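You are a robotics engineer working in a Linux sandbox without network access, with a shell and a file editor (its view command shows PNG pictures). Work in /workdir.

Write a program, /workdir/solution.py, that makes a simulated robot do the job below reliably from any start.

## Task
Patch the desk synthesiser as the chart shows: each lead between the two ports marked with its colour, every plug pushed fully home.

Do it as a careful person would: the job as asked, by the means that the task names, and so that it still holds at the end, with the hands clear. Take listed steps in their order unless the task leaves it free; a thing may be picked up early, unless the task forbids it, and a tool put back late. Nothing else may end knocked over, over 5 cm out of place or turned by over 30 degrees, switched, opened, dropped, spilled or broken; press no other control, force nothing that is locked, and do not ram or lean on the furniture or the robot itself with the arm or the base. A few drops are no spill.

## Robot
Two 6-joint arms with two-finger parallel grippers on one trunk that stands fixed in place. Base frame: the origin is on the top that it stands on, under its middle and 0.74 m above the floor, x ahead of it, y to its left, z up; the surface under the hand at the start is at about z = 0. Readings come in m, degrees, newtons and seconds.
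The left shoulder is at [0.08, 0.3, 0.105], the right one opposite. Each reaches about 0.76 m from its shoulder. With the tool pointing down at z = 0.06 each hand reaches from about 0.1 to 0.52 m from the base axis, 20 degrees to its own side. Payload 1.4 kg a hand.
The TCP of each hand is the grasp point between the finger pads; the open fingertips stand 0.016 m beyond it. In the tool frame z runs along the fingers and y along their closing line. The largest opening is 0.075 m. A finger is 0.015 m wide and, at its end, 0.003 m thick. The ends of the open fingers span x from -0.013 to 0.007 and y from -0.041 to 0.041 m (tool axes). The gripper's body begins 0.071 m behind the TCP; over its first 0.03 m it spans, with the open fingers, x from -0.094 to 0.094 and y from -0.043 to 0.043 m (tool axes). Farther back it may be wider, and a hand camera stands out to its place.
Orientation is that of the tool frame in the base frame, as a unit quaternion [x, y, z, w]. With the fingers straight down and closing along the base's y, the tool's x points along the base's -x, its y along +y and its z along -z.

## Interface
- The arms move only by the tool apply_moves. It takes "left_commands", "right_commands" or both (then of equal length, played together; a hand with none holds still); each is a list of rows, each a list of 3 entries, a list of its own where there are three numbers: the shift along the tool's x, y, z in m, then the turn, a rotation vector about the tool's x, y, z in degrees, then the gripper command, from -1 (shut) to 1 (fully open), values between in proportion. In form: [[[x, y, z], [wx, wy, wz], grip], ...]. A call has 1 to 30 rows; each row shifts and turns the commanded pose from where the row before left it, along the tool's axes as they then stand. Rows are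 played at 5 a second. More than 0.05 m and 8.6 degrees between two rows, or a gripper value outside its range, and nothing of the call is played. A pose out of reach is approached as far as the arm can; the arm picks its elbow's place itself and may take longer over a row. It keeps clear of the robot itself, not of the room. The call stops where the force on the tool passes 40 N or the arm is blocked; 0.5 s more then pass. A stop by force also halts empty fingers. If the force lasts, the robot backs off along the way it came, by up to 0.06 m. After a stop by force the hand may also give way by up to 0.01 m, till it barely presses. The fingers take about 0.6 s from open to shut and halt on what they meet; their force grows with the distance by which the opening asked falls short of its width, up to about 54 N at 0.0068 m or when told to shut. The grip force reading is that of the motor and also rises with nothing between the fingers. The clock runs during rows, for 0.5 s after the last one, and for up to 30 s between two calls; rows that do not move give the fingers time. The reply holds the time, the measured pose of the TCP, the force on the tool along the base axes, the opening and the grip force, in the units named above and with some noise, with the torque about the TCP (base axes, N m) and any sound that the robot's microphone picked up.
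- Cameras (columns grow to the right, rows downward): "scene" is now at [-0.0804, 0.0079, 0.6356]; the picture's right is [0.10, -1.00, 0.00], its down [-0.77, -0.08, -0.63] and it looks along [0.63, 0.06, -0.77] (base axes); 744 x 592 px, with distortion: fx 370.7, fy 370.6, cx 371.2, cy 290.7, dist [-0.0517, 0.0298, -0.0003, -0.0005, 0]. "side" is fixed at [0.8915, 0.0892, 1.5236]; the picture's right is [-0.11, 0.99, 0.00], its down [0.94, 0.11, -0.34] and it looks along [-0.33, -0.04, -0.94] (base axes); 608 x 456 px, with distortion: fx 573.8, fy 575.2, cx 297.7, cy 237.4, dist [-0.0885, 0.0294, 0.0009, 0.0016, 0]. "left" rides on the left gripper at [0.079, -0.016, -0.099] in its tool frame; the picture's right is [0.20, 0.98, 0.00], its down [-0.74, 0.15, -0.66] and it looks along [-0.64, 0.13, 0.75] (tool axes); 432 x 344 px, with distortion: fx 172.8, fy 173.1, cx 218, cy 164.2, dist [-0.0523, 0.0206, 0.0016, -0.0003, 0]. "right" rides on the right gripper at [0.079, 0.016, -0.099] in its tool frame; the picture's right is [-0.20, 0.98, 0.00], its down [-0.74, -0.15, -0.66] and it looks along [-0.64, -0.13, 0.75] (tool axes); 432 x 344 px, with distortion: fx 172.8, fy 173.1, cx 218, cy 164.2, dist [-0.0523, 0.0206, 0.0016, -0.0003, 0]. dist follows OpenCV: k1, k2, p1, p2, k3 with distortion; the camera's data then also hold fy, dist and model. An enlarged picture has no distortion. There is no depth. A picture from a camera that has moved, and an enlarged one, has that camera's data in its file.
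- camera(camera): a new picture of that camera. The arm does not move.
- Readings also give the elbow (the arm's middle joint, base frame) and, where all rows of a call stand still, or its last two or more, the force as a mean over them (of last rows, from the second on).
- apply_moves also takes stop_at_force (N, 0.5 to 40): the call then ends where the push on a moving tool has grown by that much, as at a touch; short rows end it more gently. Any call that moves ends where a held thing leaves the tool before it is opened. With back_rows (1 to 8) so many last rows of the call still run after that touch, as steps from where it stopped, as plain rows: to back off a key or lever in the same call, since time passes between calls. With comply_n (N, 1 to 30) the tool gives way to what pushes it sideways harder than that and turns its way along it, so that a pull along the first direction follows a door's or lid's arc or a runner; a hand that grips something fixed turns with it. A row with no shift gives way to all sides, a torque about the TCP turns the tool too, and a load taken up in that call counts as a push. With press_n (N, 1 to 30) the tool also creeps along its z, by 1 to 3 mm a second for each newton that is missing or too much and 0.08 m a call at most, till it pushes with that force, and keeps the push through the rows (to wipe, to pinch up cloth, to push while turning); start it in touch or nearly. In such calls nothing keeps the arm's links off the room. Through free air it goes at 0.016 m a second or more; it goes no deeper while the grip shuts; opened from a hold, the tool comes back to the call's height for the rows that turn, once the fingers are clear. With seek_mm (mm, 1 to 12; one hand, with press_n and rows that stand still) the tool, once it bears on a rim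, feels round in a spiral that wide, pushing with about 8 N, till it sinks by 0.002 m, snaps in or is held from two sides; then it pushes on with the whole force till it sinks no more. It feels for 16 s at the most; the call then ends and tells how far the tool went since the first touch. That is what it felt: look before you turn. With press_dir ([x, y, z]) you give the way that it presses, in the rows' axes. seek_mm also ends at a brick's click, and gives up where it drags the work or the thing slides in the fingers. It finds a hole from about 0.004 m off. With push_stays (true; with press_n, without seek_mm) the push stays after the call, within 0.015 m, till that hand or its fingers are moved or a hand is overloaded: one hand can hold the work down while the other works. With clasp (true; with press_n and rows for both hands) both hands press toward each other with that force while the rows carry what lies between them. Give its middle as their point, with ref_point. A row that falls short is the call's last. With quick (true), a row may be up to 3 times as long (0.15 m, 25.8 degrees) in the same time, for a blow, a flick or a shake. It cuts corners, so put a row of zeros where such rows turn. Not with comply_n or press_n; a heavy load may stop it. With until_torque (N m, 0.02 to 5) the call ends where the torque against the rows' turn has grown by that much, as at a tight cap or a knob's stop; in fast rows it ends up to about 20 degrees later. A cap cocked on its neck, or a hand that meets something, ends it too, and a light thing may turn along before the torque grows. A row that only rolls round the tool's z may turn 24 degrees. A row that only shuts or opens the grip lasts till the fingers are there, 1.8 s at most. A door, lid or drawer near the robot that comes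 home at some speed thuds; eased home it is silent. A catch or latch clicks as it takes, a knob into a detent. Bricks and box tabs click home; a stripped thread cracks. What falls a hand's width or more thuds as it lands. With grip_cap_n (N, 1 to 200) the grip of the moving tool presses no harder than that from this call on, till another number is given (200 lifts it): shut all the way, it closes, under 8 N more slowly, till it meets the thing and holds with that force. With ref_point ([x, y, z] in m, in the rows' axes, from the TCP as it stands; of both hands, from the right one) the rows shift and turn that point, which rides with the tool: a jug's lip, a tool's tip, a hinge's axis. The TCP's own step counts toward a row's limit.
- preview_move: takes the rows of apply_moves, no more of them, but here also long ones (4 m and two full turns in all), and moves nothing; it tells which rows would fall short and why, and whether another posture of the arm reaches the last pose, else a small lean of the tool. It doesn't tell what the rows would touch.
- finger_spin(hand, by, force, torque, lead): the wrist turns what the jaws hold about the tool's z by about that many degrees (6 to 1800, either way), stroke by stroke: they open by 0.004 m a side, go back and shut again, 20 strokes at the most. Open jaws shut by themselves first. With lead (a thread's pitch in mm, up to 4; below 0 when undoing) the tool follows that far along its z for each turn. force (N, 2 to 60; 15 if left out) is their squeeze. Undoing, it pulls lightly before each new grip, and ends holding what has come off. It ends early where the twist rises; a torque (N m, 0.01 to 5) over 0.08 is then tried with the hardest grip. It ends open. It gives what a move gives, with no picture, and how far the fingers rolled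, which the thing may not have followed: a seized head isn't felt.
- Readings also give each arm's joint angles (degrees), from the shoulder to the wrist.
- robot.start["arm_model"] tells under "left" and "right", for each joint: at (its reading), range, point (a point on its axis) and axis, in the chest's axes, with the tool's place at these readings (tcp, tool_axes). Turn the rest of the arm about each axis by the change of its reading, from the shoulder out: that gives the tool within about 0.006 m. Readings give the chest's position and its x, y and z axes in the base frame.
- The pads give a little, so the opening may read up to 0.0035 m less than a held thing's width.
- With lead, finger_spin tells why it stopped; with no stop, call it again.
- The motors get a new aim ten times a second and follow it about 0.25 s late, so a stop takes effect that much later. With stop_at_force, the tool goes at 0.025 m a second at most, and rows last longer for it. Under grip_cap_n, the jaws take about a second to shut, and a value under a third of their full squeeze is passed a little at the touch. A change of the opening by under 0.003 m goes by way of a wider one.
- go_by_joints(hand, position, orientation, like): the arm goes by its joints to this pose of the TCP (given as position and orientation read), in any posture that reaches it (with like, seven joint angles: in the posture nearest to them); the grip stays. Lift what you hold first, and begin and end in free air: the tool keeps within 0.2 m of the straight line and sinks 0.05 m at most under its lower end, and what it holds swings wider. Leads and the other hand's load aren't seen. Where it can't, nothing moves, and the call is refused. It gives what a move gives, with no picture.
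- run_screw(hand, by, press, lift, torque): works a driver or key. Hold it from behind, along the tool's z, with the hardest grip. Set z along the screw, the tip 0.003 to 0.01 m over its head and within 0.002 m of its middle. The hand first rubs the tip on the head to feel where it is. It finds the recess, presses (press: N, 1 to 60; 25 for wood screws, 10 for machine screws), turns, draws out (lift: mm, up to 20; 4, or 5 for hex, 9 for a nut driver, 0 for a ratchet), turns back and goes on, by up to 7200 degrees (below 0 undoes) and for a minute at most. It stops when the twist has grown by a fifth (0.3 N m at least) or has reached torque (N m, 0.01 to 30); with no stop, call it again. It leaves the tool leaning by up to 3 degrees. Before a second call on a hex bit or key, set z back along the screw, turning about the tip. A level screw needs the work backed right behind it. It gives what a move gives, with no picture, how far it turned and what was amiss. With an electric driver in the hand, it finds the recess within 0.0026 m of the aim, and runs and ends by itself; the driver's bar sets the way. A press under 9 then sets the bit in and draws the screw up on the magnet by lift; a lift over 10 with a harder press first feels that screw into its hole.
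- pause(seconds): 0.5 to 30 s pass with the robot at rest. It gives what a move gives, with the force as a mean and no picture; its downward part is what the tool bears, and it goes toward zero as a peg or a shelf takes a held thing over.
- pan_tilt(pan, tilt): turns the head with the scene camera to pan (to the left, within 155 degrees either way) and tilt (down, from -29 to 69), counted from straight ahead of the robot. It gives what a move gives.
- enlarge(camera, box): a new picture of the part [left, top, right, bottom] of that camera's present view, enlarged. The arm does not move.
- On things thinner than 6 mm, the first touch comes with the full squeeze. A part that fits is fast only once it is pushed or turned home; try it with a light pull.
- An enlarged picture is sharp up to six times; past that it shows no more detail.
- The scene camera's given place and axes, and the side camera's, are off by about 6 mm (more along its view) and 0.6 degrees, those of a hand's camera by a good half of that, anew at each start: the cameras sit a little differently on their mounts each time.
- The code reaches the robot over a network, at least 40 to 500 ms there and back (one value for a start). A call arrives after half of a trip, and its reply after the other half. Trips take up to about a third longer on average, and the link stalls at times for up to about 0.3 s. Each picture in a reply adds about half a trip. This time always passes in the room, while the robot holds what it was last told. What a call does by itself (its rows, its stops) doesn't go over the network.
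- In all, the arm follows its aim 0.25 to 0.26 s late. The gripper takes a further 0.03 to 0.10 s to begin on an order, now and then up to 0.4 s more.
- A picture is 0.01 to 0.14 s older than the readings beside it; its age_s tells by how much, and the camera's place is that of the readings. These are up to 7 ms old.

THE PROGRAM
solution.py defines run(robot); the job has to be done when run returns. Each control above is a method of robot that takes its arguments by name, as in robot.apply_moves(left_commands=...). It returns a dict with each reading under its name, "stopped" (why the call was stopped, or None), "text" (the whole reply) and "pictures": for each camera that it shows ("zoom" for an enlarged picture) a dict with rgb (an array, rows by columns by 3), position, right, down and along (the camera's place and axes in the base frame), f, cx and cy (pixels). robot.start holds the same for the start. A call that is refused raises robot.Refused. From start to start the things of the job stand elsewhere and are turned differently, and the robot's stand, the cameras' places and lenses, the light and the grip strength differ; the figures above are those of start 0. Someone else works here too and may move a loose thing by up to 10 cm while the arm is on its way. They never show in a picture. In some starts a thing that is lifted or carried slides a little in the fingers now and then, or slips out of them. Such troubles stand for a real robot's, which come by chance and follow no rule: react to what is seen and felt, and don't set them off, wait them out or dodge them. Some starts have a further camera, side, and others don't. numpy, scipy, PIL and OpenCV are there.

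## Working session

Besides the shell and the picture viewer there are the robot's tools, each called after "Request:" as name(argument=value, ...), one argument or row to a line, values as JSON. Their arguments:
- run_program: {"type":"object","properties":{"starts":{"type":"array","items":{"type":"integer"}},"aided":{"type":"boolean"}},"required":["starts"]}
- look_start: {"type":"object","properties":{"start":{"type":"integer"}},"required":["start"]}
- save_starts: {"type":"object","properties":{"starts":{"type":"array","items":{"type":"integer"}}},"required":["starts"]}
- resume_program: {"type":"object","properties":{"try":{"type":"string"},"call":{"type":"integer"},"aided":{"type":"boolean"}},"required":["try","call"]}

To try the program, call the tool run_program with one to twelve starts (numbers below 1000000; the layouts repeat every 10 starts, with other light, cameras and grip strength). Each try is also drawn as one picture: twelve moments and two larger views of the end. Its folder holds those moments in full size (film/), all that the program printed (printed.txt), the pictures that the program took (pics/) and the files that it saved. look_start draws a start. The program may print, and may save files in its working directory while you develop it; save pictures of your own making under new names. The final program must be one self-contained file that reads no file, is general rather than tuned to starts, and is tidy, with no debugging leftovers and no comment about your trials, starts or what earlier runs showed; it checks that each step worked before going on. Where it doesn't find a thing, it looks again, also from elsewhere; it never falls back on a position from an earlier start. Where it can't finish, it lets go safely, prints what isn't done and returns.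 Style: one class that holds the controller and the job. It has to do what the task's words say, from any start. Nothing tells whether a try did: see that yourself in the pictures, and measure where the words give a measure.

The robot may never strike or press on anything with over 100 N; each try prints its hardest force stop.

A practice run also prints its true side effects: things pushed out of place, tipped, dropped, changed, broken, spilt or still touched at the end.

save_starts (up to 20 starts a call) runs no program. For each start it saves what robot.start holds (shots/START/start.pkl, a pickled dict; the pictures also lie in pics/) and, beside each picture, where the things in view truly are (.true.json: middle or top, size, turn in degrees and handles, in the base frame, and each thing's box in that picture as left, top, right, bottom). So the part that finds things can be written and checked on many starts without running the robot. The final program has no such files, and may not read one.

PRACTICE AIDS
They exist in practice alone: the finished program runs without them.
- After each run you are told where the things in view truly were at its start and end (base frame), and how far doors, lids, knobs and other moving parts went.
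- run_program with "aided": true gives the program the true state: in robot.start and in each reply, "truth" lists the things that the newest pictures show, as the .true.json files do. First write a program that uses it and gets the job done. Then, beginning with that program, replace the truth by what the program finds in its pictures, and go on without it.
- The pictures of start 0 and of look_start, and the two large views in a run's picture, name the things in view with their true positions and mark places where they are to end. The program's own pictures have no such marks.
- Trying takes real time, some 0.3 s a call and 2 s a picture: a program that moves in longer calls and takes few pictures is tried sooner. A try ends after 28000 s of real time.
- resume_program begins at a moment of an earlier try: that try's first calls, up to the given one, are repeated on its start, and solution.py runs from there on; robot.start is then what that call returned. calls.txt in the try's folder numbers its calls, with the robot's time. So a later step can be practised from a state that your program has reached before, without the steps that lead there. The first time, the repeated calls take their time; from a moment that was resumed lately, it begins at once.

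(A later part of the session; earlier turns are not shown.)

```bash
cd /workdir; cat src/g_hand.py
```

```text
    # Handling a plug

    def clench(self, arm, plug, point):
        """Shuts the fingers on the plug, whose point the arm reckons to be at this place."""
        tool = self.tool(arm)
        self.set_fingers(arm, 0)
        if not 0.0105 < self.opening(arm) < 0.015:
            raise Setback(f"the {plug.colour} plug is not between the fingers")
        axis = unit(plug.axis @ tool[:3, :3] * [1, 0, 1])
        arm.held = plug
        arm.grasp = SimpleNamespace(point=into(tool, point) * [1, 0, 1], axis=axis, first_axis=axis,
                                    evidence={}, offers=0, entries=[], port=None)

    def take(self, plug):
        """Looks at a lying or standing plug from close by and grips it; returns the plan for it."""
        drift, arm = 0, None
        for _ in range(4):
            plan = self.plan(plug)
            if np.isinf(plan.cost):
                raise Setback(f"a {plug.colour} plug lies where no hand can take it")
            approach = self.approaches(plug.axis, plan.angle)
            grasp = self.grasp_pose(plug.point + drift + 0.002 * Z * (plug.port is not None), plug.axis, plan.slant, approach)
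            back = Z if plug.port is None else -grasp[:3, 2]
            ready = self.joints_for(plan.arm, shifted(grasp, 0.04 * back))
            if arm is plan.arm and abs(ready - self.joints(arm)).max() < 12 * DEG:
                break
            arm = plan.arm
            if plug.point[2] < PANEL_Z - 0.005:
                self.reach(arm, ready, 0.027)
            else:
                self.reach(arm, self.joints_near(arm, shifted(grasp, 0.04 * back + 0.135 * Z)), 0.027)
                self.glide(arm, shifted(grasp, 0.04 * back), 0.02)
            views = self.close_views(arm, plug.point)
            if plug.port is None:
                fit = self.refit(views, plug)
                if fit.score < 0.35:
                    raise Setback(f"a {plug.colour} plug is no longer where it was")
                plug.point, plug.axis, drift = fit.point, fit.axis, fit.drift
            else:
                self.register(views[0])
                drift = out_of(self.camera_frame(arm.hand), into(views[0].frame, plug.point)) - plug.point
        else:
            raise Setback(f"a {plug.colour} plug does not show clearly")
        self.glide(arm, shifted(grasp, 0.014 * back))
        self.steer(arm, self.tool(arm), shifted(grasp, 0.007 * back))
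        if self.settle(arm, grasp, 0.0015, 3) > 0.005 and plug.port is None:
            steeper = plan.slant + 0.1 * np.sin(2 * plan.slant)  # the heel of the hand bears on the desk
            self.settle(arm, self.grasp_pose(plug.point + drift, plug.axis, steeper, approach), 0.002, 2)
        self.clench(arm, plug, plug.point + drift)
        plan.drift = drift
        return plan

    def lift(self, arm):
        """Lifts the held plug off the ground, or draws it out of its port."""
        plug, start = arm.held, self.tool(arm)
        if plug.port is not None:
            depth = PANEL_Z + SHAFT - plug.point[2]
            for force in np.arange(3, 24, 2):
                risen = self.tool(arm)[2, 3] - start[2, 3]
                if risen > depth - 0.002:
                    break
                self.bear(arm, shifted(start, (risen + 0.003) * Z), -force)
            else:
                raise Setback(f"the {plug.colour} plug does not come out of its port")
        plug.port, plug.home = None, False
        if plug.point[2] > PANEL_Z - 0.005:
            self.rise(arm, self.raised(arm, start, 0.05, self.headroom(plug) + 0.015))
        else:
            self.glide(arm, shifted(start, 0.05 * Z))

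    @staticmethod
    def headroom(plug):
        """How high a plug is carried over the panel: lower, if its cable could pull at the synthesiser."""
        return ALOFT if plug.mate.port is None else 0.1

    def rise(self, arm, goal):
        """Goes up to a pose in steps. If that moves the synthesiser, the camera passes over the tautest loop to shed it."""
        loops, height = self.loops(), self.tool(arm)[2, 3]
        while height < goal[2, 3]:
            height = height + 0.035 if loops and height < goal[2, 3] - 0.045 else goal[2, 3]
            self.glide(arm, shifted(goal, (height - goal[2, 3]) * Z), 0.02)
            if loops and self.panel_moved():
                camera = out_of(self.tool(arm), HOOKS[2])
                ends = loops.pop(np.argmin(abs(norm(loops - camera).sum(1) - CABLE)))
                way = (ends.mean(0) - camera) * [1, 1, 0]
                height = max(height - 0.035, 0.15)
                self.glide(arm, shifted(goal, (height - goal[2, 3]) * Z))
                goal = shifted(goal, unit(way) * min(norm(way) + 0.04, 0.15))
                self.glide(arm, shifted(goal, (height - goal[2, 3]) * Z))
                self.panel_moved()

    def raised(self, arm, tool, least, most):
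        """The tool pose moved up by as much, between least and most, as the held lead allows."""
        tools = shifted(tool, np.linspace(most, least, 12)[:, None] * Z)
        return tools[np.argmax(np.r_[self.span(arm, tools[:-1]) < SPAN, True])]

    def levelled(self, arm, spot, pitch=82 * DEG, droop=10 * DEG):
        """Joint angles that hold the plug about level, its tail turned inward and its cable over a spot."""
        heading = np.arctan2(*(spot - arm.base)[1::-1]) + arm.side * 5 * DEG
        axes = turn(Z, heading) @ turn(Y, pitch) @ turn(Z, arm.side * (np.sign(self.slant(arm)) * 90 * DEG + droop))
        return self.joints_near(arm, pose(spot + TRAIL * (axes @ arm.grasp.axis) * [1, 1, 0] - axes @ arm.grasp.point, axes))

    def hang(self, arm, spot):
        """Holds the plug up so that its mate hangs at a spot above the panel.

        The hand rolls only while it points down, or the cable would wind round the fingers.
        """
        now, goal = self.joints(arm), self.levelled(arm, spot + DROP * Z)
        if self.tool(arm)[2, 3] < 0.35:
            stoop = np.r_[now[0], np.array([2, 70, 80, 0]) * DEG]
            tall = np.r_[now[0], np.array([-6, 36, 52]) * DEG, goal[4:]]
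            self.play(arm, [np.r_[stoop, now[5]], np.r_[stoop, goal[5]], tall], 0.025)
        if abs(goal - self.joints(arm)).max() > 4 * DEG:
            self.play(arm, [goal], eased=True)

    def hand_over(self, giver, taker, spot):
        """Of two hands that hold a lead, one lets go, so that its plug hangs from the other at the spot."""
        aside = spot + [0.01, 0.185 * giver.side, 0.16]
        self.play(giver, [self.levelled(giver, aside, 100 * DEG, -20 * DEG)], 0.025)
        self.play(taker, [self.levelled(taker, spot + DROP * Z)], 0.025)
        self.play(giver, [self.levelled(giver, spot + 0.045 * Z, 108 * DEG, -20 * DEG)], 0.02)
        self.set_fingers(giver, 0.06)
        giver.held = None
        self.glide(giver, shifted(self.tool(giver), [-0.03, 0.08 * giver.side, -0.02]), 0.006)

    def catch(self, arm, plug, spot):
        """Grips the plug that hangs near the spot, once it is still; the hand lies flatter if it pushes the cable away.

        A plug whose tip is kinked toward the hand is gripped higher up, to leave room for the camera later.
        """
        def pinch():
            return self.middle(plug) - 0.012 * max(arm.side * plug.axis[1], 0) * plug.axis

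        def grasp(back):
            along = aimed(-arm.side * 90 * DEG, lean)[:, 2]
            across = unit(np.cross(along, plug.axis * [1, 0, 1]))
            axes = np.c_[np.cross(across, along), across, along]
            return pose(pinch() + back * arm.side * Y - axes @ PINCH, axes)

        lean = 58 * DEG
        for shift, kink in (([0, 0, 0.03], 24), ([-0.04, 0, 0.06], 56), ([0.04, 0, 0.04], 40), ([-0.02, 0, 0.1], 56)):
            plug.point, plug.axis = spot, -Z
            self.reach(arm, self.joints_near(arm, shifted(grasp(0.13), shift)), 0.07)
            self.reading = self.robot.pause(seconds=4)
            if self.seek_hanging(self.close_views(arm, spot + 0.02 * Z, 0.13), plug, spot, kink * DEG):
                break
        else:
            raise Setback(f"the hanging {plug.colour} plug does not show")
        arm.grip = 0.2
        self.glide(arm, grasp(0.045), 0.015)
        places = [plug.point]
        for step in range(16):
            fit = self.spot_hanging(self.close_views(arm, plug.point, 0.055), plug)
            if fit:
                plug.point, plug.axis = fit.point + fit.drift * [1, 0, 1], fit.axis
                places.append(plug.point)
            ahead, across, up = (PINCH - into(self.tool(arm), pinch())) @ turn(Y, lean)
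            sway = norm(np.ptp(places[-3 if ahead > 0.025 else -2:], axis=0) * [0.5, 1, 0])
            if fit and sway < 0.004 + 0.0003 * step:
                if abs(across) < 0.011 and -0.005 < ahead < 0.0015 + 0.0002 * step and abs(up) < 0.004:
                    return self.clench(arm, plug, plug.point)
                if ahead > 0.025:
                    lean = 58 * DEG + np.interp(-arm.side * plug.axis[1], [-0.35, 0, 0.4], [-0.2, 0, 0.4])
                    self.glide(arm, grasp(0.002), 0.007)
                elif ahead > 0.001:
                    lean += min(DEG + ahead / 0.13, 4 * DEG)
                self.settle(arm, grasp(-0.0015), 0.001, 2)
            else:
                self.reading = self.robot.pause(seconds=self.random.uniform(2, 3) + min(400 * sway, 8))
        self.glide(arm, grasp(0.1))
        raise Setback(f"the hanging {plug.colour} plug does not keep still")

    def hover(self, arm, tip):
        """Holds the plug upright over a place, above the finished leads, from the hand's own side."""
        headings = -arm.side * np.arange(30, 121, 10) * DEG
        tools = self.upright(arm, np.append(tip[:2], PANEL_Z + ALOFT), headings)
        joints = np.array([self.joints_near(arm, tool) for tool in tools])
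        cost = norm(np.swapaxes(self.true_pose(arm, joints) - tools, 1, 2)) @ [1, 1, 1, 50] + 2 * np.cos(headings) ** 2
        self.play(arm, [joints[cost.argmin()]], 0.025)

    def sight_held(self, arm, hole=None):
        """Measures how the plug sits in the fingers; returns where the arm would reckon a hole near it to be."""
        grasp, middle = arm.grasp, out_of(self.tool(arm), PINCH)
        views = self.close_views(arm, [middle, self.tip(arm) if hole is None else hole], 0.045)
        exact = hole is not None and self.register(views[0]) >= 4
        fix = views[0].frame @ np.linalg.inv(self.camera_frame(arm.hand))
        tool = fix @ self.tool(arm)
        point, axis = self.likeliest_hold(arm, tool, views, exact)
        across, depth = tool[:3, 1], np.cross(tool[:3, 1], axis)
        ties = ([(station, across, across @ tool[:3, 3], 0.001) for station in (0, -BODY)]
                + [(station, depth, depth @ point, 0.0005) for station in (0, SHAFT)])
        fit = self.edge_fit(views[:1 + exact], arm.held.colour, point, axis, ties, reach=0.0008)
        grasp.point, grasp.axis = into(tool, fit.point + fit.drift), fit.axis @ tool[:3, :3]
        return None if hole is None else into(fix, hole + fit.drift)

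    def likeliest_hold(self, arm, tool, views, exact):
        """The pose of the held plug that these views and, less so, the earlier ones speak for most."""
        grasp = arm.grasp
        along, aside, lean = np.moveaxis(grid(np.arange(-10, 11) / 1000, np.arange(-18, 19) / 1000, np.arange(-21, 22, 3) * DEG), -1, 0)
        axes = unit(turn(Y, lean) @ grasp.first_axis + grasp.axis * Y)
        points = (PINCH + grasp.point * Y + (along[..., None] + (BODY + SHAFT) / 2) * grasp.first_axis
                  + aside[..., None] * np.cross(Y, grasp.first_axis) - SHAFT / 2 * axes)
        slid = norm(points - BODY / 2 * axes - PINCH)
        able = slid < 0.011
        doubt = 0.1 * (slid[able] / 0.008) ** 2 + 0.1 * (lean[able] / 0.2) ** 2
        points, axes = out_of(tool, points[able]), axes[able] @ tool[:3, :3].T
        shaft = out_of(tool, grasp.point + np.linspace(0.003, 0.02, 5)[:, None] * grasp.axis)
        for view in views:
            scores = np.zeros(able.shape)
            scores[able] = self.held_scores(view, arm.held.colour, points, axes)
            if view.camera == "scene" and not exact:
                scores = maximum_filter(scores, (7, 7, 1))
            share = 1 - self.hidden(view, shaft).mean()
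            grasp.evidence[view.camera] = grasp.evidence.get(view.camera, 0) * (1 - 0.55 * share) + share * scores
        best = np.argmax(sum(grasp.evidence.values())[able] - doubt)
        return points[best], axes[best]

    def tip(self, arm):
        return out_of(self.tool(arm), arm.grasp.point + SHAFT * arm.grasp.axis)

    def enter(self, arm, port):
        """Steers the held plug's tip into the port; returns the hole as the arm reckons it.

        The hole may lie a little off where it is seen; each miss lowers the odds of the offsets near it.
        """
        plug, heading = arm.held, HEADINGS[self.heading_costs(arm, port).argmin()]
        arm.grasp.entries.append((port, heading))
        height = max(self.headroom(plug), min(self.tip(arm)[2] - PANEL_Z, ALOFT))
        self.glide(arm, self.raised(arm, self.upright(arm, self.hole(port), heading), 0.045, height), 0.02)
        self.panel_moved()
        self.glide(arm, self.upright(arm, self.hole(port) + 0.019 * Z, heading))
        hole = self.sight_held(arm, self.hole(port))
        offsets = 0.0003 * grid(np.arange(-12, 13), np.arange(-12, 13), [0]).reshape(-1, 3)
        odds = np.exp(-(norm(offsets) / 0.0017) ** 2)
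        for attempt in range(10):
            if attempt == 6 or plug.pushes > 1:
                self.stir(arm, hole, heading)
                plug.pushes = 0
            if attempt % 2 == 0:
                if self.settle(arm, self.upright(arm, hole + 0.008 * Z, heading), 0.003, 3) > 0.012:
                    raise Setback(f"the {plug.colour} plug is held back from its port")
                hole = self.sight_held(arm, self.hole(port))
            aim = hole + offsets[np.argmax(np.exp(-(cdist(offsets, offsets) / MOUTH) ** 2) @ odds)]
            if self.dip(arm, aim, heading):
                plug.port, plug.point, plug.axis = port, self.hole(port) + (SHAFT - 0.006) * Z, -Z
                return aim
            odds *= 1 - 0.8 * np.exp(-(norm((hole + offsets - self.tip(arm))[:, :2]) / MOUTH) ** 2)
            self.bear(arm, self.upright(arm, hole + 0.004 * Z, heading), -1.5)
        raise Setback(f"the {plug.colour} plug does not go into its port")

    def stir(self, arm, hole, heading):
        """Sweeps the tip round the hole in widening circles, to push away a cable that lies there."""
        self.settle(arm, self.upright(arm, hole + 0.002 * Z, heading), 0.002, 3)
        angles = np.linspace(0, 6 * np.pi, 37)
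        tips = hole + turn(Z, angles)[..., 0] * np.minimum(0.002 * angles, 0.026)[:, None]
        self.play(arm, self.joints_for(arm, self.upright(arm, tips + 0.002 * Z, heading)), 0.006)
        self.glide(arm, self.upright(arm, hole + 0.012 * Z, heading))

    def dip(self, arm, hole, heading):
        """Brings the tip just over the hole and lowers it; says whether it has sunk in."""
        for height in (0.005, 0.003, 0.002, 0.002, 0.002, 0.002, 0.002):
            miss = self.tip(arm) - hole
            if norm(miss[:2]) < 0.001 and miss[2] < 0.0035:
                break
            self.steer(arm, self.tool(arm), self.upright(arm, hole + height * Z, heading))
        for depth in (0.001, 0.004, 0.008, 0.008):
            self.steer(arm, self.tool(arm), self.upright(arm, hole - depth * Z, heading))
            miss = self.tip(arm) - hole
            if miss[2] < -0.0055:
                return True
            if norm(miss[:2]) > 0.0022 and miss[2] > -0.002:
                break
        return False

    def bear(self, arm, goal, force):
        """Aims the soft joints so far past a pose that the plug presses down there with a force."""
        joints = self.joints_for(arm, goal)
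        tool, points, axes = self.chain(arm, joints + arm.errors[:6])
        torques = dot(np.cross(out_of(tool, arm.grasp.point) - points, -force * Z), axes)
        self.play(arm, [np.clip(joints + torques / STIFFNESS, JOINT_LOW, JOINT_HIGH + 2 * DEG)], 0.021, 5 * DEG)

    def push(self, arm, hole):
        """Pushes the entered plug on: in its own port till it snaps home, if the hand has room, else till it is steady."""
        def depth(force=0):
            return hole[2] - self.tip(arm)[2] - GIVE * force

        plug, heading = arm.held, self.heading(arm)
        depths = np.linspace(STEADY, SHAFT if plug.port == plug.goal else 0.02, 8)
        joints = self.joints_for(arm, self.upright(arm, hole - depths[:, None] * Z, heading))
        deepest = depths[np.argmax(np.r_[self.clearance(arm, joints, 0.014, plug, working=True)[1:] < 0.002, True])]
        for force in (1, 2, 3.5, 5, 7, 9, 11, 13, 15, 17, 19, 21):
            self.bear(arm, self.upright(arm, hole - min(depth() + 0.002, deepest) * Z, heading), force)
            plug.home = plug.port == plug.goal and "snap" in self.reading["text"]
            if plug.home or depth(force) + 0.003 > deepest < SHAFT or force > 10 and depth(force) < 0.006:
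                break
        for more in (2, 4) if plug.home else ():
            self.bear(arm, self.upright(arm, hole - SHAFT * Z, heading), force + more)
        self.bear(arm, self.tool(arm), 0)
        plug.point = self.hole(plug.port) + (0 if plug.home else max(SHAFT - depth(), 0)) * Z
        if depth() < 0.008 and not plug.home:
            plug.port = None
            raise Setback(f"the {plug.colour} plug has only met the rim of its port")

    def regrip(self, arm, hole):
        """Takes the plug anew as it stands, at a slant that suits its own port; says whether this hand has one."""
        plug = arm.held
        point = hole + (plug.point[2] - PANEL_Z) * Z
        tools = self.grasp_pose(point + 0.002 * Z, -Z, SLANTS, turn(Z, self.heading(arm)) @ X)
        cost = self.awkwardness(arm, tools, plug)
        if plug.port == plug.goal:
            cost += self.awkwardness(arm, shifted(tools, hole - point), plug) + 1.5 * abs(SLANTS - 40 * DEG)
        elif self.onward(arm, plug, plug.port) < self.onward(self.other(arm), plug, plug.port):
            cost += self.entry_options(arm, plug, plug.goal)
        else:
            return False
        if np.isinf(cost[STANDS].min()):
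            return False
        grasp = tools[STANDS][cost[STANDS].argmin()]
        arm.held = None
        self.set_fingers(arm, 0.022)
        self.glide(arm, grasp)
        self.settle(arm, grasp, 0.0015, 3)
        self.clench(arm, plug, point)
        return True

    def set_down(self, arm):
        """Lowers the held plug as far to the hand's own side as its lead allows, and lets it go."""
        spots = np.linspace(out_of(self.synth, 0.3 * arm.side * Y), self.tip(arm), 30)
        spots[:, 2] = self.ground(spots) + 0.06
        tools = pose(spots, aimed(-arm.side * 70 * DEG, 20 * DEG))
        tool = tools[np.argmax(self.span(arm, tools) < SPAN)]
        self.travel(arm, self.joints_near(arm, self.raised(arm, tool, 0, 0.35)))
        self.glide(arm, tool, 0.02)
        arm.held.point = None
        self.let_go(arm)

    def let_go(self, arm):
        """Opens the fingers, draws them up and back, off the plug and its cable, and rests the arm."""
        arm.held = None
        self.set_fingers(arm, np.clip(self.opening(arm), 0.024, 0.07))
        tool = self.tool(arm)
        if tool[2, 3] < 0.22:
            self.glide(arm, shifted(tool, 0.03 * Z - 0.015 * tool[:3, 2]))
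            self.rise(arm, shifted(tool, (0.265 - tool[2, 3]) * Z - 0.015 * tool[:3, 2]))
            self.glide(arm, shifted(self.tool(arm), -0.05 * tool[:3, 2]), 0.02)
        self.rest(arm)
```

```bash
cd /workdir; cat src/h_job.py
```

```text
    # The job

    def pick(self, ends):
        """Takes up the plug of a lead that is next in turn; a standing one is the easiest to take."""
        self.track_panel()
        choices = [plug for plug in ends if plug.port is not None and (plug.mate.port is None or not plug.home)]
        if not choices:
            self.survey(ends)
            choices = [plug for plug in ends if plug.point is not None]
        if not choices:
            raise Setback(f"the {ends[0].colour} lead was not found")
        plug = min(choices, key=lambda plug: self.plan(plug).cost)
        plan = self.take(plug)
        plug.pushes += plug.port == plug.goal
        if plug.mate.port is not None and plug.port == plug.goal and plug.pushes < 2:
            self.push(plan.arm, self.hole(plug.goal) + plan.drift)
            self.let_go(plan.arm)
            self.inspect(plug)
        else:
            self.lift(plan.arm)

    def meeting_spot(self):
        """Where a plug is to hang: over the panel, and where both upper arms pass the chart."""
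        return np.array([0.385, self.chart[1, 3], PANEL_Z + ALOFT + 0.045])

    def share(self, arm):
        """Lets the mate of the held plug hang, for the other hand to take it."""
        arm.grasp.offers += 1
        self.hang(arm, self.meeting_spot())
        self.catch(self.other(arm), arm.held.mate, self.meeting_spot())
        self.sight_held(self.other(arm))

    def line_up(self):
        """Brings both held plugs upright side by side, the one that has to go farthest over its port; returns its arm."""
        lower, upper = sorted(self.arms.values(), key=lambda arm: self.tip(arm)[2])
        self.hover(upper, self.tip(lower) + 0.12 * upper.side * Y)
        first = min(self.arms.values(), key=lambda arm: arm.side * PORTS[arm.held.goal, 1])
        shift = self.hole(first.grasp.port) - self.tip(first)
        for arm in sorted(self.arms.values(), key=lambda arm: -arm.side * shift[1]):
            self.hover(arm, self.tip(arm) + shift)
        return first

    def insert(self, arm):
        """Puts the held plug home, or else part of the way into a port for this or the other hand to take it anew."""
        plug = arm.held
        self.sight_held(arm)
        if not self.usable(arm):
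            raise Setback(f"the {plug.colour} plug sits too askew in the fingers")
        hole = self.enter(arm, arm.grasp.port)
        self.push(arm, hole)
        if not plug.home and self.regrip(arm, hole):
            if plug.port != plug.goal:
                return self.lift(arm)
            self.push(arm, hole)
        self.let_go(arm)
        self.inspect(plug)

    def advance(self, ends):
        """Does the next step with a lead, whichever that is for what the hands hold."""
        holding = [arm for arm in self.arms.values() if arm.held]
        awkward = [arm for arm in holding if not self.usable(arm)]
        if not holding:
            self.pick(ends)
        elif len(holding) == 2 and awkward:
            self.hand_over(awkward[0], self.other(awkward[0]), self.meeting_spot())
        elif len(holding) == 2:
            self.insert(self.line_up())
        elif holding[0].held.mate.port is None and holding[0].grasp.offers < 4:
            self.share(holding[0])
        elif awkward:
            self.set_down(holding[0])
        else:
            self.insert(holding[0])

    def recover(self, ends):
        """After a setback, notes which plugs are lost, raises those still held and draws the other hands back."""
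        for arm in self.arms.values():
            if arm.held and self.opening(arm) < 0.009:
                arm.held.point = None if arm.held.port is None else arm.held.point
                arm.held = None
        for arm in self.arms.values():
            with contextlib.suppress(Setback):
                if not arm.held or arm.held.port is not None:
                    self.let_go(arm)
                elif self.tip(arm)[2] < ALOFT:
                    self.rise(arm, self.raised(arm, self.tool(arm), 0, PANEL_Z + self.headroom(arm.held) - self.tip(arm)[2]))
        for plug in ends:
            if plug.port is not None:
                self.inspect(plug)

    def patch(self, colour):
        """Works at one lead till both its plugs are home, or else lays it down."""
        ends, setbacks = [plug for plug in self.plugs if plug.colour == colour], 0
        for _ in range(40):
            if setbacks > 7 or all(plug.home for plug in ends):
                break
            try:
                self.advance(ends)
            except Setback as setback:
                self.note(setback)
                setbacks += 1
                self.recover(ends)
        for arm in self.arms.values():
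            if arm.held:
                with contextlib.suppress(Setback):
                    self.set_down(arm)
                with contextlib.suppress(Setback):
                    self.let_go(arm)

    def note(self, setback):
        print(f"Setback: {setback}.")

    def work(self):
        """Patches all leads, looks them over and mends what is amiss; says what remains undone."""
        try:
            self.prepare()
            for _ in range(3):
                for colour in self.lead_order():
                    self.patch(colour)
                self.track_panel()
                for plug in self.plugs:
                    if plug.port is not None:
                        self.inspect(plug)
                if all(plug.home for plug in self.plugs):
                    break
        except (Setback, self.robot.Refused) as setback:
            self.note(setback)
        undone = sorted({plug.colour for plug in self.plugs if not plug.home}) if self.plugs else list(COLOURS)
        print(f"Not patched: {', '.join(undone)}." if undone else "All leads are patched.")


def run(robot):
    Patcher(robot).work()
```

```bash
cd /workdir; cat src/a_head.py src/b_motion.py
```

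```text
"""Patches the desk synthesiser as its chart shows.

The printed ports of the panel are the reference for all cameras and both arms.
One hand takes a plug at a slant and holds it up, and the other catches the plug
that hangs from it, so that no loose end trails over the panel. Each hand stands
its plug upright, steers it into its port by sight and pushes it till it snaps.
A plug that is not held well for its own port is stood in a free one and taken anew.
Lengths are in metres and angles in radians, unless they are marked with DEG.
"""
import contextlib
import itertools
from types import SimpleNamespace

import cv2
import numpy as np
from scipy.interpolate import interp1d
from scipy.ndimage import maximum_filter
from scipy.optimize import least_squares, linear_sum_assignment
from scipy.spatial.distance import cdist
from scipy.spatial.transform import Rotation

DEG = np.pi / 180
X, Y, Z = np.eye(3)
HANDS = {"left": 1, "right": -1}

# Arm: link lengths, the tool seen from the wrist, joint ranges and stiffness (N m).
SHOULDER_OUT, UPPER_ARM, FOREARM, WRIST = 0.02, 0.2641, 0.2522, 0.0739
TOOL = np.array([0.044, 0, 0.1663])
JOINT_LOW = np.array([-120, -22, 20, -87, -87, -117]) * DEG
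JOINT_HIGH = np.array([120, 100, 150, 87, 87, 117]) * DEG
STIFFNESS = np.array([80, 80, 80, 10, 10, 10])
GIVE = 0.0003  # how far the fingers yield to each newton beyond what the readings tell

# Synthesiser, in a frame at its middle port: five columns of three ports.
PANEL_Z, MAT_Z = 0.055, 0.009
PORTS = np.array([[0.048 * row, 0.058 * col, 0] for col in range(-2, 3) for row in range(-1, 2)])
KNOBS = PORTS[1::3] + [-0.104, 0, 0]

# Chart, in the plane of its sheet: a dot for each port, then the dots of the legend.
SHEET_AXES = np.array([[0.5, 0, 0.866], [0, 1, 0], [-0.866, 0, 0.5]])
SHEET_DOTS = np.array([[-0.2 + 0.0432 * row, -0.177 + 0.0522 * col, 0]
                       for col in range(5) for row in range(3)]
                      + [[-0.2525 + 0.042 * row, 0.075, 0] for row in range(6)])

# Plug: its point is the shoulder between body and shaft, its axis runs to the tip.
SHAFT, SHAFT_RADIUS, BODY, BODY_RADIUS, TAIL = 0.03, 0.0031, 0.028, 0.007, 0.038
CABLE, SPAN = 0.3, 0.265  # a cable's length, and how far apart its ends may be without straining it
DROP, TRAIL = 0.338, 0.07  # a plug hangs this far below and behind its mate, held level
ALOFT = 0.15  # a tip this high above the panel clears the loops of finished leads
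PINCH = np.array([-0.001, 0, 0.0105])  # where the fingers hold the middle of a plug's body
HOOKS = np.array([PINCH, [0, 0, -0.09], [0.085, 0, -0.106]])  # fingers, gripper and camera, which may catch a cable
STEADY = 0.016  # this deep in a port, a plug stands by itself
MOUTH = 0.0014  # a tip this far from a hole's middle still slides in
BODY_SIDES, SHAFT_SIDES, SHOULDER, TIP = slice(0, 16), slice(16, 30), slice(34, 38), slice(42, 49)  # of its outline

# Angles between the fingers and a held plug, positive with its tip on the camera's side.
SLANTS = np.array([33, 40, 46, 50, 53, 56, 65, 75, 90, 105, 120, -60, -75, -90, -105, -120]) * DEG
STANDS = (SLANTS > 0) & (SLANTS < 60 * DEG)  # those at which it can be stood in a port
HEADINGS = np.arange(-180, 180, 5) * DEG

# Lead colours: hue and its spread in degrees, and the least saturation.
COLOURS = {"red": (3, 11, 0.42), "orange": (24, 10, 0.55), "yellow": (50, 13, 0.42),
           "green": (122, 35, 0.22), "blue": (219, 20, 0.33), "white": None}


class Setback(Exception):
    """A step did not work; the job looks again and may try it anew."""


def norm(v):
    return np.linalg.norm(v, axis=-1)


def dot(a, b):
    return (a * b).sum(-1)


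def unit(v):
    return v / np.maximum(norm(v), 1e-12)[..., None]


def ramp(x, low, high):
    return np.clip((x - low) / (high - low), 0, 1)


def turn(axis, angle):
    """Rotation matrices about one axis, for any array of angles."""
    cross = np.cross(np.eye(3), axis)
    angle = np.asarray(angle)[..., None, None]
    return np.eye(3) + np.sin(angle) * cross + (1 - np.cos(angle)) * (cross @ cross)


def pose(place, axes=np.eye(3)):
    place = np.asarray(place)
    frame = np.zeros(np.broadcast_shapes(place.shape[:-1], axes.shape[:-2]) + (4, 4))
    frame[..., :3, :3], frame[..., :3, 3], frame[..., 3, 3] = axes, place, 1
    return frame


def twist(motion):
    """The pose made of a shift and a rotation vector."""
    return pose(motion[:3], Rotation.from_rotvec(motion[3:]).as_matrix())


def aimed(heading, lean):
    """Tool axes with the fingers leaning from straight down toward a heading, the camera behind them."""
    return turn(Z, heading) @ turn(Y, np.pi - np.asarray(lean))


def shifted(frame, shift):
    return pose(frame[..., :3, 3] + shift, frame[..., :3, :3])


def out_of(frame, points):
    return points @ frame[:3, :3].T + frame[:3, 3]


def into(frame, points):
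    return (points - frame[:3, 3]) @ frame[:3, :3]


def grid(*ranges):
    return np.stack(np.meshgrid(*ranges, indexing="ij"), -1)


def box_distance(points, low, high):
    beyond = np.maximum(low - points, points - high)
    return norm(np.maximum(beyond, 0)) + np.minimum(beyond.max(-1), 0)


def line_distance(points, start, end):
    along = np.clip((points - start) @ (end - start) / dot(end - start, end - start), 0, 1)
    return norm(points - start - along[..., None] * (end - start))


def project(view, points):
    local = into(view.frame, points)
    return local[..., :2] / np.maximum(local[..., 2:], 1e-3) * view.f + view.centre


def sample(view, image, points):
    """The values of an image of this view at points in the room; zero outside it."""
    pixels = project(view, points).reshape(-1, 2).astype(np.float32)
    padded = np.pad(np.clip(pixels, -9, 9999), ((0, -len(pixels) % 256), (0, 0)))
    values = cv2.remap(image, padded.reshape(-1, 256, 2), None, cv2.INTER_LINEAR)
    return values.reshape(len(padded), -1)[:len(pixels)].reshape(points.shape[:-1] + image.shape[2:])


def in_picture(view, points):
    pixels = project(view, points)
    return ((pixels > 1) & (pixels < np.array(view.rgb.shape[1::-1]) - 2)).all(-1)


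class Patcher:
    """The controller of both arms and the patching job."""

    def __init__(self, robot):
        self.robot = robot
        self.reading = robot.start
        self.random = np.random.default_rng(0)
        self.lenses = dict(robot.start["pictures"])
        self.whites = {camera: np.full(3, 255, np.float32) for camera in self.lenses}
        self.scene_fix = np.eye(4)
        self.synth = self.mat = None
        self.chart = pose([0.265, 0, 0], SHEET_AXES)  # kept clear of, widely, till it has been seen
        self.marks = []
        self.overview = []
        self.plugs = []
        self.wanted = {}
        self.arms = {}
        for hand, side in HANDS.items():
            base = np.array(robot.start["arm_model"][hand]["point"][0]) * [1, 1, 0]
            arm = SimpleNamespace(hand=hand, side=side, base=base + robot.start["chest position"],
                                  grip=1.0, held=None, errors=np.zeros(18), sightings=[])
            arm.command = self.read_pose(arm)
            arm.mount = np.linalg.inv(arm.command) @ self.camera_pose(self.lenses[hand])
            self.arms[hand] = arm

    # Kinematics

    @staticmethod
    def chain(arm, joints):
        """The tool's pose, and a point and the axis of each joint."""
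        swing, shoulder, elbow, bend, wag, roll = np.moveaxis(joints, -1, 0)
        plane = turn(Z, swing)
        points = [arm.base + 0 * plane[..., 0], arm.base + SHOULDER_OUT * plane[..., 0]]
        for length, pitch in zip((UPPER_ARM, FOREARM, WRIST), np.cumsum([shoulder, elbow, bend], 0)):
            link = plane @ turn(Y, pitch)
            points.append(points[-1] + length * link[..., 2])
        tool = link @ turn(X, -wag) @ turn(Z, roll)
        axes = [plane[..., 2]] + [plane[..., 1]] * 3 + [-link[..., 0], tool[..., 2]]
        return pose(points[-1] + tool @ TOOL, tool), np.stack(points + points[-1:], -2), np.stack(axes, -2)

    @staticmethod
    def solve(arm, tool):
        """The joint angles for tool poses; the elbow comes out straight beyond reach."""
        wrist = tool[..., :3, 3] - tool[..., :3, :3] @ TOOL - arm.base
        swing = np.arctan2(wrist[..., 1], wrist[..., 0])
        axes = turn(Z, -swing) @ tool[..., :3, :3]
        pitch = np.arctan2(axes[..., 0, 2], axes[..., 2, 2]) % (2 * np.pi)
        wag = np.arcsin(np.clip(axes[..., 1, 2], -1, 1))
        roll = np.arctan2(axes[..., 1, 0], axes[..., 1, 1])
        out = norm(wrist[..., :2]) - SHOULDER_OUT - WRIST * np.sin(pitch)
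        up = wrist[..., 2] - WRIST * np.cos(pitch)
        fold = (out ** 2 + up ** 2 - UPPER_ARM ** 2 - FOREARM ** 2) / (2 * UPPER_ARM * FOREARM)
        elbow = np.arccos(np.clip(fold, -1, 1))
        shoulder = np.arctan2(out, up) - np.arctan2(FOREARM * np.sin(elbow), UPPER_ARM + FOREARM * np.cos(elbow))
        return np.stack([swing, shoulder, elbow, pitch - shoulder - elbow, wag, roll], -1)

    def joint_errors(self, arm, joints, errors):
        """How far the joints truly are from their readings: offsets, and sag under the hand."""
        tool, points, axes = self.chain(arm, joints)
        weight = (tool @ [-0.035, 0, -0.1, 1])[..., None, :3]
        lever = dot(np.cross(weight - points, -Z), axes)
        return errors[:6] + lever * np.r_[0, errors[6:9], 0, 0]

    def true_pose(self, arm, joints, errors=None):
        errors = arm.errors if errors is None else errors
        return shifted(self.chain(arm, joints + self.joint_errors(arm, joints, errors))[0], errors[9:12])

    def joints_for(self, arm, tool):
        """The joint readings at which the tool truly has these poses."""
        joints = self.solve(arm, shifted(tool, -arm.errors[9:12]))
        return joints - self.joint_errors(arm, joints - arm.errors[:6], arm.errors)

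    def joints_near(self, arm, tool):
        """Joint readings for a pose as near to this one as reach, joint ranges and the chart allow."""
        def harm(joints):
            return np.maximum(self.brush(arm, joints), 0.0025)

        leans = np.arange(0, 60, 2) * DEG
        aims = pose(tool[:3, 3], turn(unit(np.cross(tool[:3, 3] - arm.base, Z)), leans) @ tool[:3, :3])
        joints = self.joints_for(arm, aims)
        strained = (joints[:, 2] < JOINT_LOW[2] + 6 * DEG) | (joints[:, 3] > JOINT_HIGH[3])
        aim = aims[np.argmin(leans + 10 * strained + 100 * harm(joints))]
        for _ in range(4):
            joints = np.clip(self.joints_for(arm, aim), JOINT_LOW, JOINT_HIGH)
            aim = shifted(aim, (tool - self.true_pose(arm, joints))[:3, 3] * (joints[2] > JOINT_LOW[2]))
        swung = joints + np.arange(12)[:, None] * [arm.side * DEG, 0, 0, 0, 0, 0]
        return swung[harm(swung).argmin()]

    def read_pose(self, arm):
        axes = Rotation.from_quat(self.reading[arm.hand + "_orientation"]).as_matrix()
        return pose(self.reading[arm.hand + "_position"], axes)

    def joints(self, arm):
        """The joints as read, less the play by which the first one trails its motor."""
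        joints = self.solve(arm, self.read_pose(arm))
        joints[0] -= 0.16 * DEG * np.tanh((self.solve(arm, arm.command)[0] - joints[0]) / (0.1 * DEG))
        return joints

    def tool(self, arm):
        return self.true_pose(arm, self.joints(arm))

    def opening(self, arm):
        return self.reading[arm.hand + "_gripper_width"]

    def other(self, arm):
        return next(each for each in self.arms.values() if each is not arm)

    def holder(self, plug):
        return next((arm for arm in self.arms.values() if arm.held is plug), None)

    # Motion

    def play(self, arm, path, step=0.042, swing=7.8 * DEG, eased=False):
        """Sends the arm along straight pieces between sets of joint angles; eased, nothing is set swinging."""
        def hops(joints):
            poses = np.r_[[arm.command], self.chain(arm, joints)[0]]
            changes = np.linalg.inv(poses[:-1]) @ poses[1:]
            return changes[:, :3, 3], Rotation.from_matrix(changes[:, :3, :3]).as_rotvec()

        corners = np.array([self.solve(arm, arm.command), *path])
        fine = interp1d(np.linspace(0, 1, len(corners)), corners, axis=0)(np.linspace(0, 1, 20 * len(path) + 1))
        shifts, turns = hops(fine[1:])
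        need = np.cumsum(np.r_[0, np.maximum(norm(shifts) / step, norm(turns) / swing) + 1e-6])
        shares = np.linspace(0, 1, int(max(2 * need[-1], 24) if eased else need[-1]) + 2)[1:]
        shares -= eased * np.sin(2 * np.pi * shares) / (2 * np.pi)
        shifts, turns = hops(interp1d(need / need[-1], fine, axis=0)(np.clip(shares, 0, 1)))
        rows = [[shift, vector, arm.grip] for shift, vector in zip(shifts.tolist(), (turns / DEG).tolist())]
        arm.command = self.chain(arm, corners[-1])[0]
        for first in range(0, len(rows), 30):
            self.send(arm, rows[first:first + 30])

    def send(self, arm, rows):
        """Plays rows. An arm that falls short is told anew to be where it is; only a port may hold it back."""
        self.reading = self.robot.apply_moves(**{arm.hand + "_commands": rows})
        self.overview = []
        stopped = self.reading["stopped"]
        if stopped or "out of reach" in self.reading["text"]:
            arm.command = self.read_pose(arm)
            with contextlib.suppress(self.robot.Refused):
                self.robot.go_by_joints(hand=arm.hand, like=self.reading[arm.hand + "_joint angles"],
                                        position=self.reading[arm.hand + "_position"],
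                                        orientation=self.reading[arm.hand + "_orientation"])
            if not (stopped and arm.held and arm.held.port is not None):
                raise Setback(f"the {arm.hand} arm fell short: {stopped or 'out of reach'}")
        for each in self.arms.values():
            if each.held and self.opening(each) < 0.009:
                raise Setback(f"the {each.held.colour} plug has slipped from the {each.hand} hand")

    def set_fingers(self, arm, opening):
        arm.grip = float(2 * opening / 0.075 - 1)
        self.send(arm, [[[0, 0, 0], [0, 0, 0], arm.grip]] * 2)

    def steer(self, arm, now, goal, give=1.0):
        """One step that moves the command by what the tool lacks, never far past where it is."""
        lack = Rotation.from_matrix(goal[:3, :3] @ now[:3, :3].T).as_rotvec()
        axes = Rotation.from_rotvec(lack).as_matrix() @ arm.command[:3, :3]
        wish = self.solve(arm, pose(arm.command[:3, 3] + goal[:3, 3] - now[:3, 3], axes))
        there, lead = self.joints_for(arm, goal), give * np.array([1.2, 1.5, 1.8, 2.5, 2.5, 2]) * DEG
        self.play(arm, [np.clip(wish, there - lead, there + lead)], 0.008, 3 * DEG)

    def settle(self, arm, goal, tolerance, tries=6):
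        for _ in range(tries):
            if norm(self.tool(arm)[:3, 3] - goal[:3, 3]) < tolerance:
                break
            self.steer(arm, self.tool(arm), goal)
        return norm(self.tool(arm)[:3, 3] - goal[:3, 3])

    def glide(self, arm, goal, step=0.012):
        """Moves the tool along a straight line."""
        start = self.tool(arm)
        change = Rotation.from_matrix(start[:3, :3].T @ goal[:3, :3]).as_rotvec()
        shares = np.linspace(0, 1, 6)[1:, None]
        poses = pose(start[:3, 3] + shares * (goal - start)[:3, 3],
                     start[:3, :3] @ Rotation.from_rotvec(shares * change).as_matrix())
        self.play(arm, [self.joints_near(arm, each) for each in poses], step, 6 * DEG)

    def travel(self, arm, goal):
        """Moves to a set of joint angles by a short way that keeps clear of things."""
        start = self.joints(arm)
        shares = (1 - np.cos(np.linspace(0, np.pi, 31))) / 2
        bends = np.sin(np.pi * shares[:, None] * [1, 2, 3]) / [1, 1.5, 3]
        line = start + shares[:, None] * (goal - start)
        ends = self.clearance(arm, line[[0, -1]], self.opening(arm), arm.held)
        room = np.minimum(0.022 if arm.held else 0.035, np.minimum(ends[0] + 0.12 * shares, ends[1] + 0.12 * shares[::-1]) - 0.002)
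        best, spread = np.zeros((1, 3, 6)), np.array([5, 7, 9, 12, 12, 12]) * DEG
        for _ in range(8):
            paths = np.clip(line + bends @ best, JOINT_LOW, JOINT_HIGH)
            tools = self.true_pose(arm, paths)
            lack = np.maximum(room - self.clearance(arm, paths, self.opening(arm), arm.held), 0)
            span = self.span(arm, tools)
            strain = np.maximum(span - max(SPAN, span[0, 0], span[0, -1]), 0)
            trouble = (lack * (1 + lack / 0.01) + 3 * self.brush(arm, paths) + strain + self.tangle(tools)).sum(1)
            length = (norm(np.diff(tools[..., :3, 3], axis=1)) + 0.05 * norm(np.diff(paths, axis=1))).sum(1)
            order = np.argsort(10 * trouble + length)
            if len(best) == 1 and trouble[0] < 0.003:
                break
            keep = best[order[:4]]
            best = np.r_[keep, keep[self.random.integers(len(keep), size=36)] + self.random.normal(size=(36, 3, 6)) * spread]
            spread = spread * 0.72
        self.play(arm, paths[order[0], 1:], 0.022 if arm.held else 0.04)

    def reach(self, arm, goal, opening):
        """Brings an empty hand to a set of joint angles, with the other arm out of the way unless it holds a plug."""
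        if not self.other(arm).held:
            self.rest(self.other(arm))
        arm.grip = float(2 * opening / 0.075 - 1)
        self.travel(arm, goal)

    def rest(self, arm):
        """Draws the arm back to its own side, out of the head camera's way."""
        joints = np.array([0, -12, 82, 70, 0, 0]) * DEG
        if abs(self.joints(arm) - joints).max() > 4 * DEG:
            self.travel(arm, joints)

    # Keeping clear

    @staticmethod
    def hand_balls(arm, opening, laden):
        """Balls (x, y, z, radius) that fill the fingers, the gripper, its camera and a held plug."""
        balls = [(0.085, -0.017 * arm.side, -0.106, 0.02), (-0.044, 0, -0.12, 0.034), (-0.044, 0, -0.166, 0.04)]
        balls += [(x, -0.2 * x * arm.side, -0.108, 0.008) for x in (0.01, 0.03, 0.05)]
        balls += [(x, y, -0.08, 0.021) for x in (-0.075, -0.044, -0.013) for y in (-0.026, 0.026)]
        for back in (0.002, 0.009, 0.02, 0.035, 0.055):
            radius = 0.0015 + 0.14 * back
            for x in np.linspace(0.007 - radius, 1.5 * radius - 0.006 - 1.1 * back, 2 + int(back / 0.02)):
                balls += [(x, side * (opening / 2 + radius), 0.016 - back, radius) for side in (-1, 1)]
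        if laden:
            balls += [(*arm.grasp.point + t * arm.grasp.axis, 0.005) for t in (0, 0.013, 0.026)]
        return np.array(balls)

    def clearance(self, arm, joints, opening, skip=None, working=False):
        """The least gap between the hand and other things; working fingers may come nearer to the ground."""
        tools, balls = self.true_pose(arm, joints), self.hand_balls(arm, opening, arm.held and not working)
        points = (balls[:, :3] @ np.swapaxes(tools[..., :3, :3], -1, -2) + tools[..., None, :3, 3]).astype("f4")
        local = into(self.synth, points)
        gaps = np.minimum(points[..., 2], box_distance(into(self.mat, points), [-0.18, -0.405, -1], [0.163, 0.405, -0.046]))
        gaps = np.minimum(gaps, box_distance(local, [-0.128, -0.15, -1], [0.08, 0.15, 0]))
        if working:
            gaps = gaps + 0.008 * ramp(balls[:, 2], -0.07, -0.01)
        else:
            other = self.other(arm)
            links = self.chain(other, self.joints(other))[1]
            gaps = np.minimum(gaps, np.minimum(line_distance(points, *links[2:4]), line_distance(points, *links[3:5])) - 0.06)
            bulk = self.hand_balls(other, self.opening(other), other.held)
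            apart = cdist(points.reshape(-1, 3), out_of(self.tool(other), bulk[:, :3])) - bulk[:, 3]
            gaps = np.minimum(gaps, apart.min(1).reshape(gaps.shape) - 0.01)
        mirrored = np.where(Y, abs(local), local)
        gaps = np.minimum(gaps, box_distance(mirrored, [-0.132, 0.15, -1], [0.084, 0.162, 0.004]))
        gaps = np.minimum(gaps, box_distance(mirrored, [-0.114, -1, -1], [-0.094, 0.126, 0.017]))
        gaps = np.minimum(gaps, self.chart_distance(points) - (0 if self.wanted else 0.035))
        gaps = np.minimum(gaps, norm(points[..., :2] - arm.base[:2]) - 0.12)
        for plug in self.plugs:
            if plug is not skip and plug.point is not None and not self.holder(plug):
                gaps = np.minimum(gaps, line_distance(points, plug.point + 0.023 * plug.axis,
                                                      plug.point - TAIL * plug.axis) - BODY_RADIUS)
        return (gaps - balls[:, 3]).min(-1)

    def chart_distance(self, points):
        return box_distance(into(self.chart, points), [-0.307, -0.21, -0.004], [0, 0.21, 0])

    def brush(self, arm, joints):
        """How far the upper arm or the forearm, which are deeper than wide, would reach into the chart."""
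        links = self.chain(arm, joints + arm.errors[:6])[1] + (arm.errors + self.other(arm).errors)[9:12] / 2
        shares, depth = np.linspace(0, 1, 14)[:, None], 0.014 * unit(links[..., 1:2, :] - links[..., :1, :])
        points = np.concatenate([links[..., i:i + 1, :] * (1 - shares) + links[..., i + 1:i + 2, :] * shares + side * depth
                                 for i, side in ((1, 1), (1, -1), (2, -1))], -2)
        radii = np.tile(0.029 + 0.08 * (shares[:, 0] - 0.45) ** 2, 3)
        return np.maximum(radii - self.chart_distance(points), 0).max(-1)

    def loops(self, skip=None):
        """The two ends of each cable that stands in the panel."""
        return [np.array([plug.point, plug.mate.point]) + TAIL * Z for plug in self.plugs[::2]
                if None not in (plug.port, plug.mate.port) and not (skip and plug.colour == skip.colour)]

    def tangle(self, tools, skip=None):
        """How deep the hand would reach into the room that the loops on the panel may take up."""
        hooks = HOOKS @ np.swapaxes(tools[..., :3, :3], -1, -2) + tools[..., None, :3, 3]
        return sum(np.maximum(CABLE + 0.06 - norm(hooks[..., None, :] - ends).sum(-1), 0) @ [0.15, 0.1, 0.25]
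                   for ends in self.loops(skip))

    def span(self, arm, tools):
        """How far the held plug's tail would be from that of its mate, if that one is held or plugged in."""
        def tails(arm, tools):
            return (tools @ np.append(arm.grasp.point - (TAIL + 0.015) * arm.grasp.axis, 1))[..., :3]

        other = self.other(arm)
        if arm.held and other.held:
            return norm(tails(arm, tools) - tails(other, self.tool(other)))
        if arm.held and arm.held.mate.port is not None:
            return norm(tails(arm, tools) - arm.held.mate.point - (TAIL + 0.015) * Z)
        return np.zeros(tools.shape[:-2])
```

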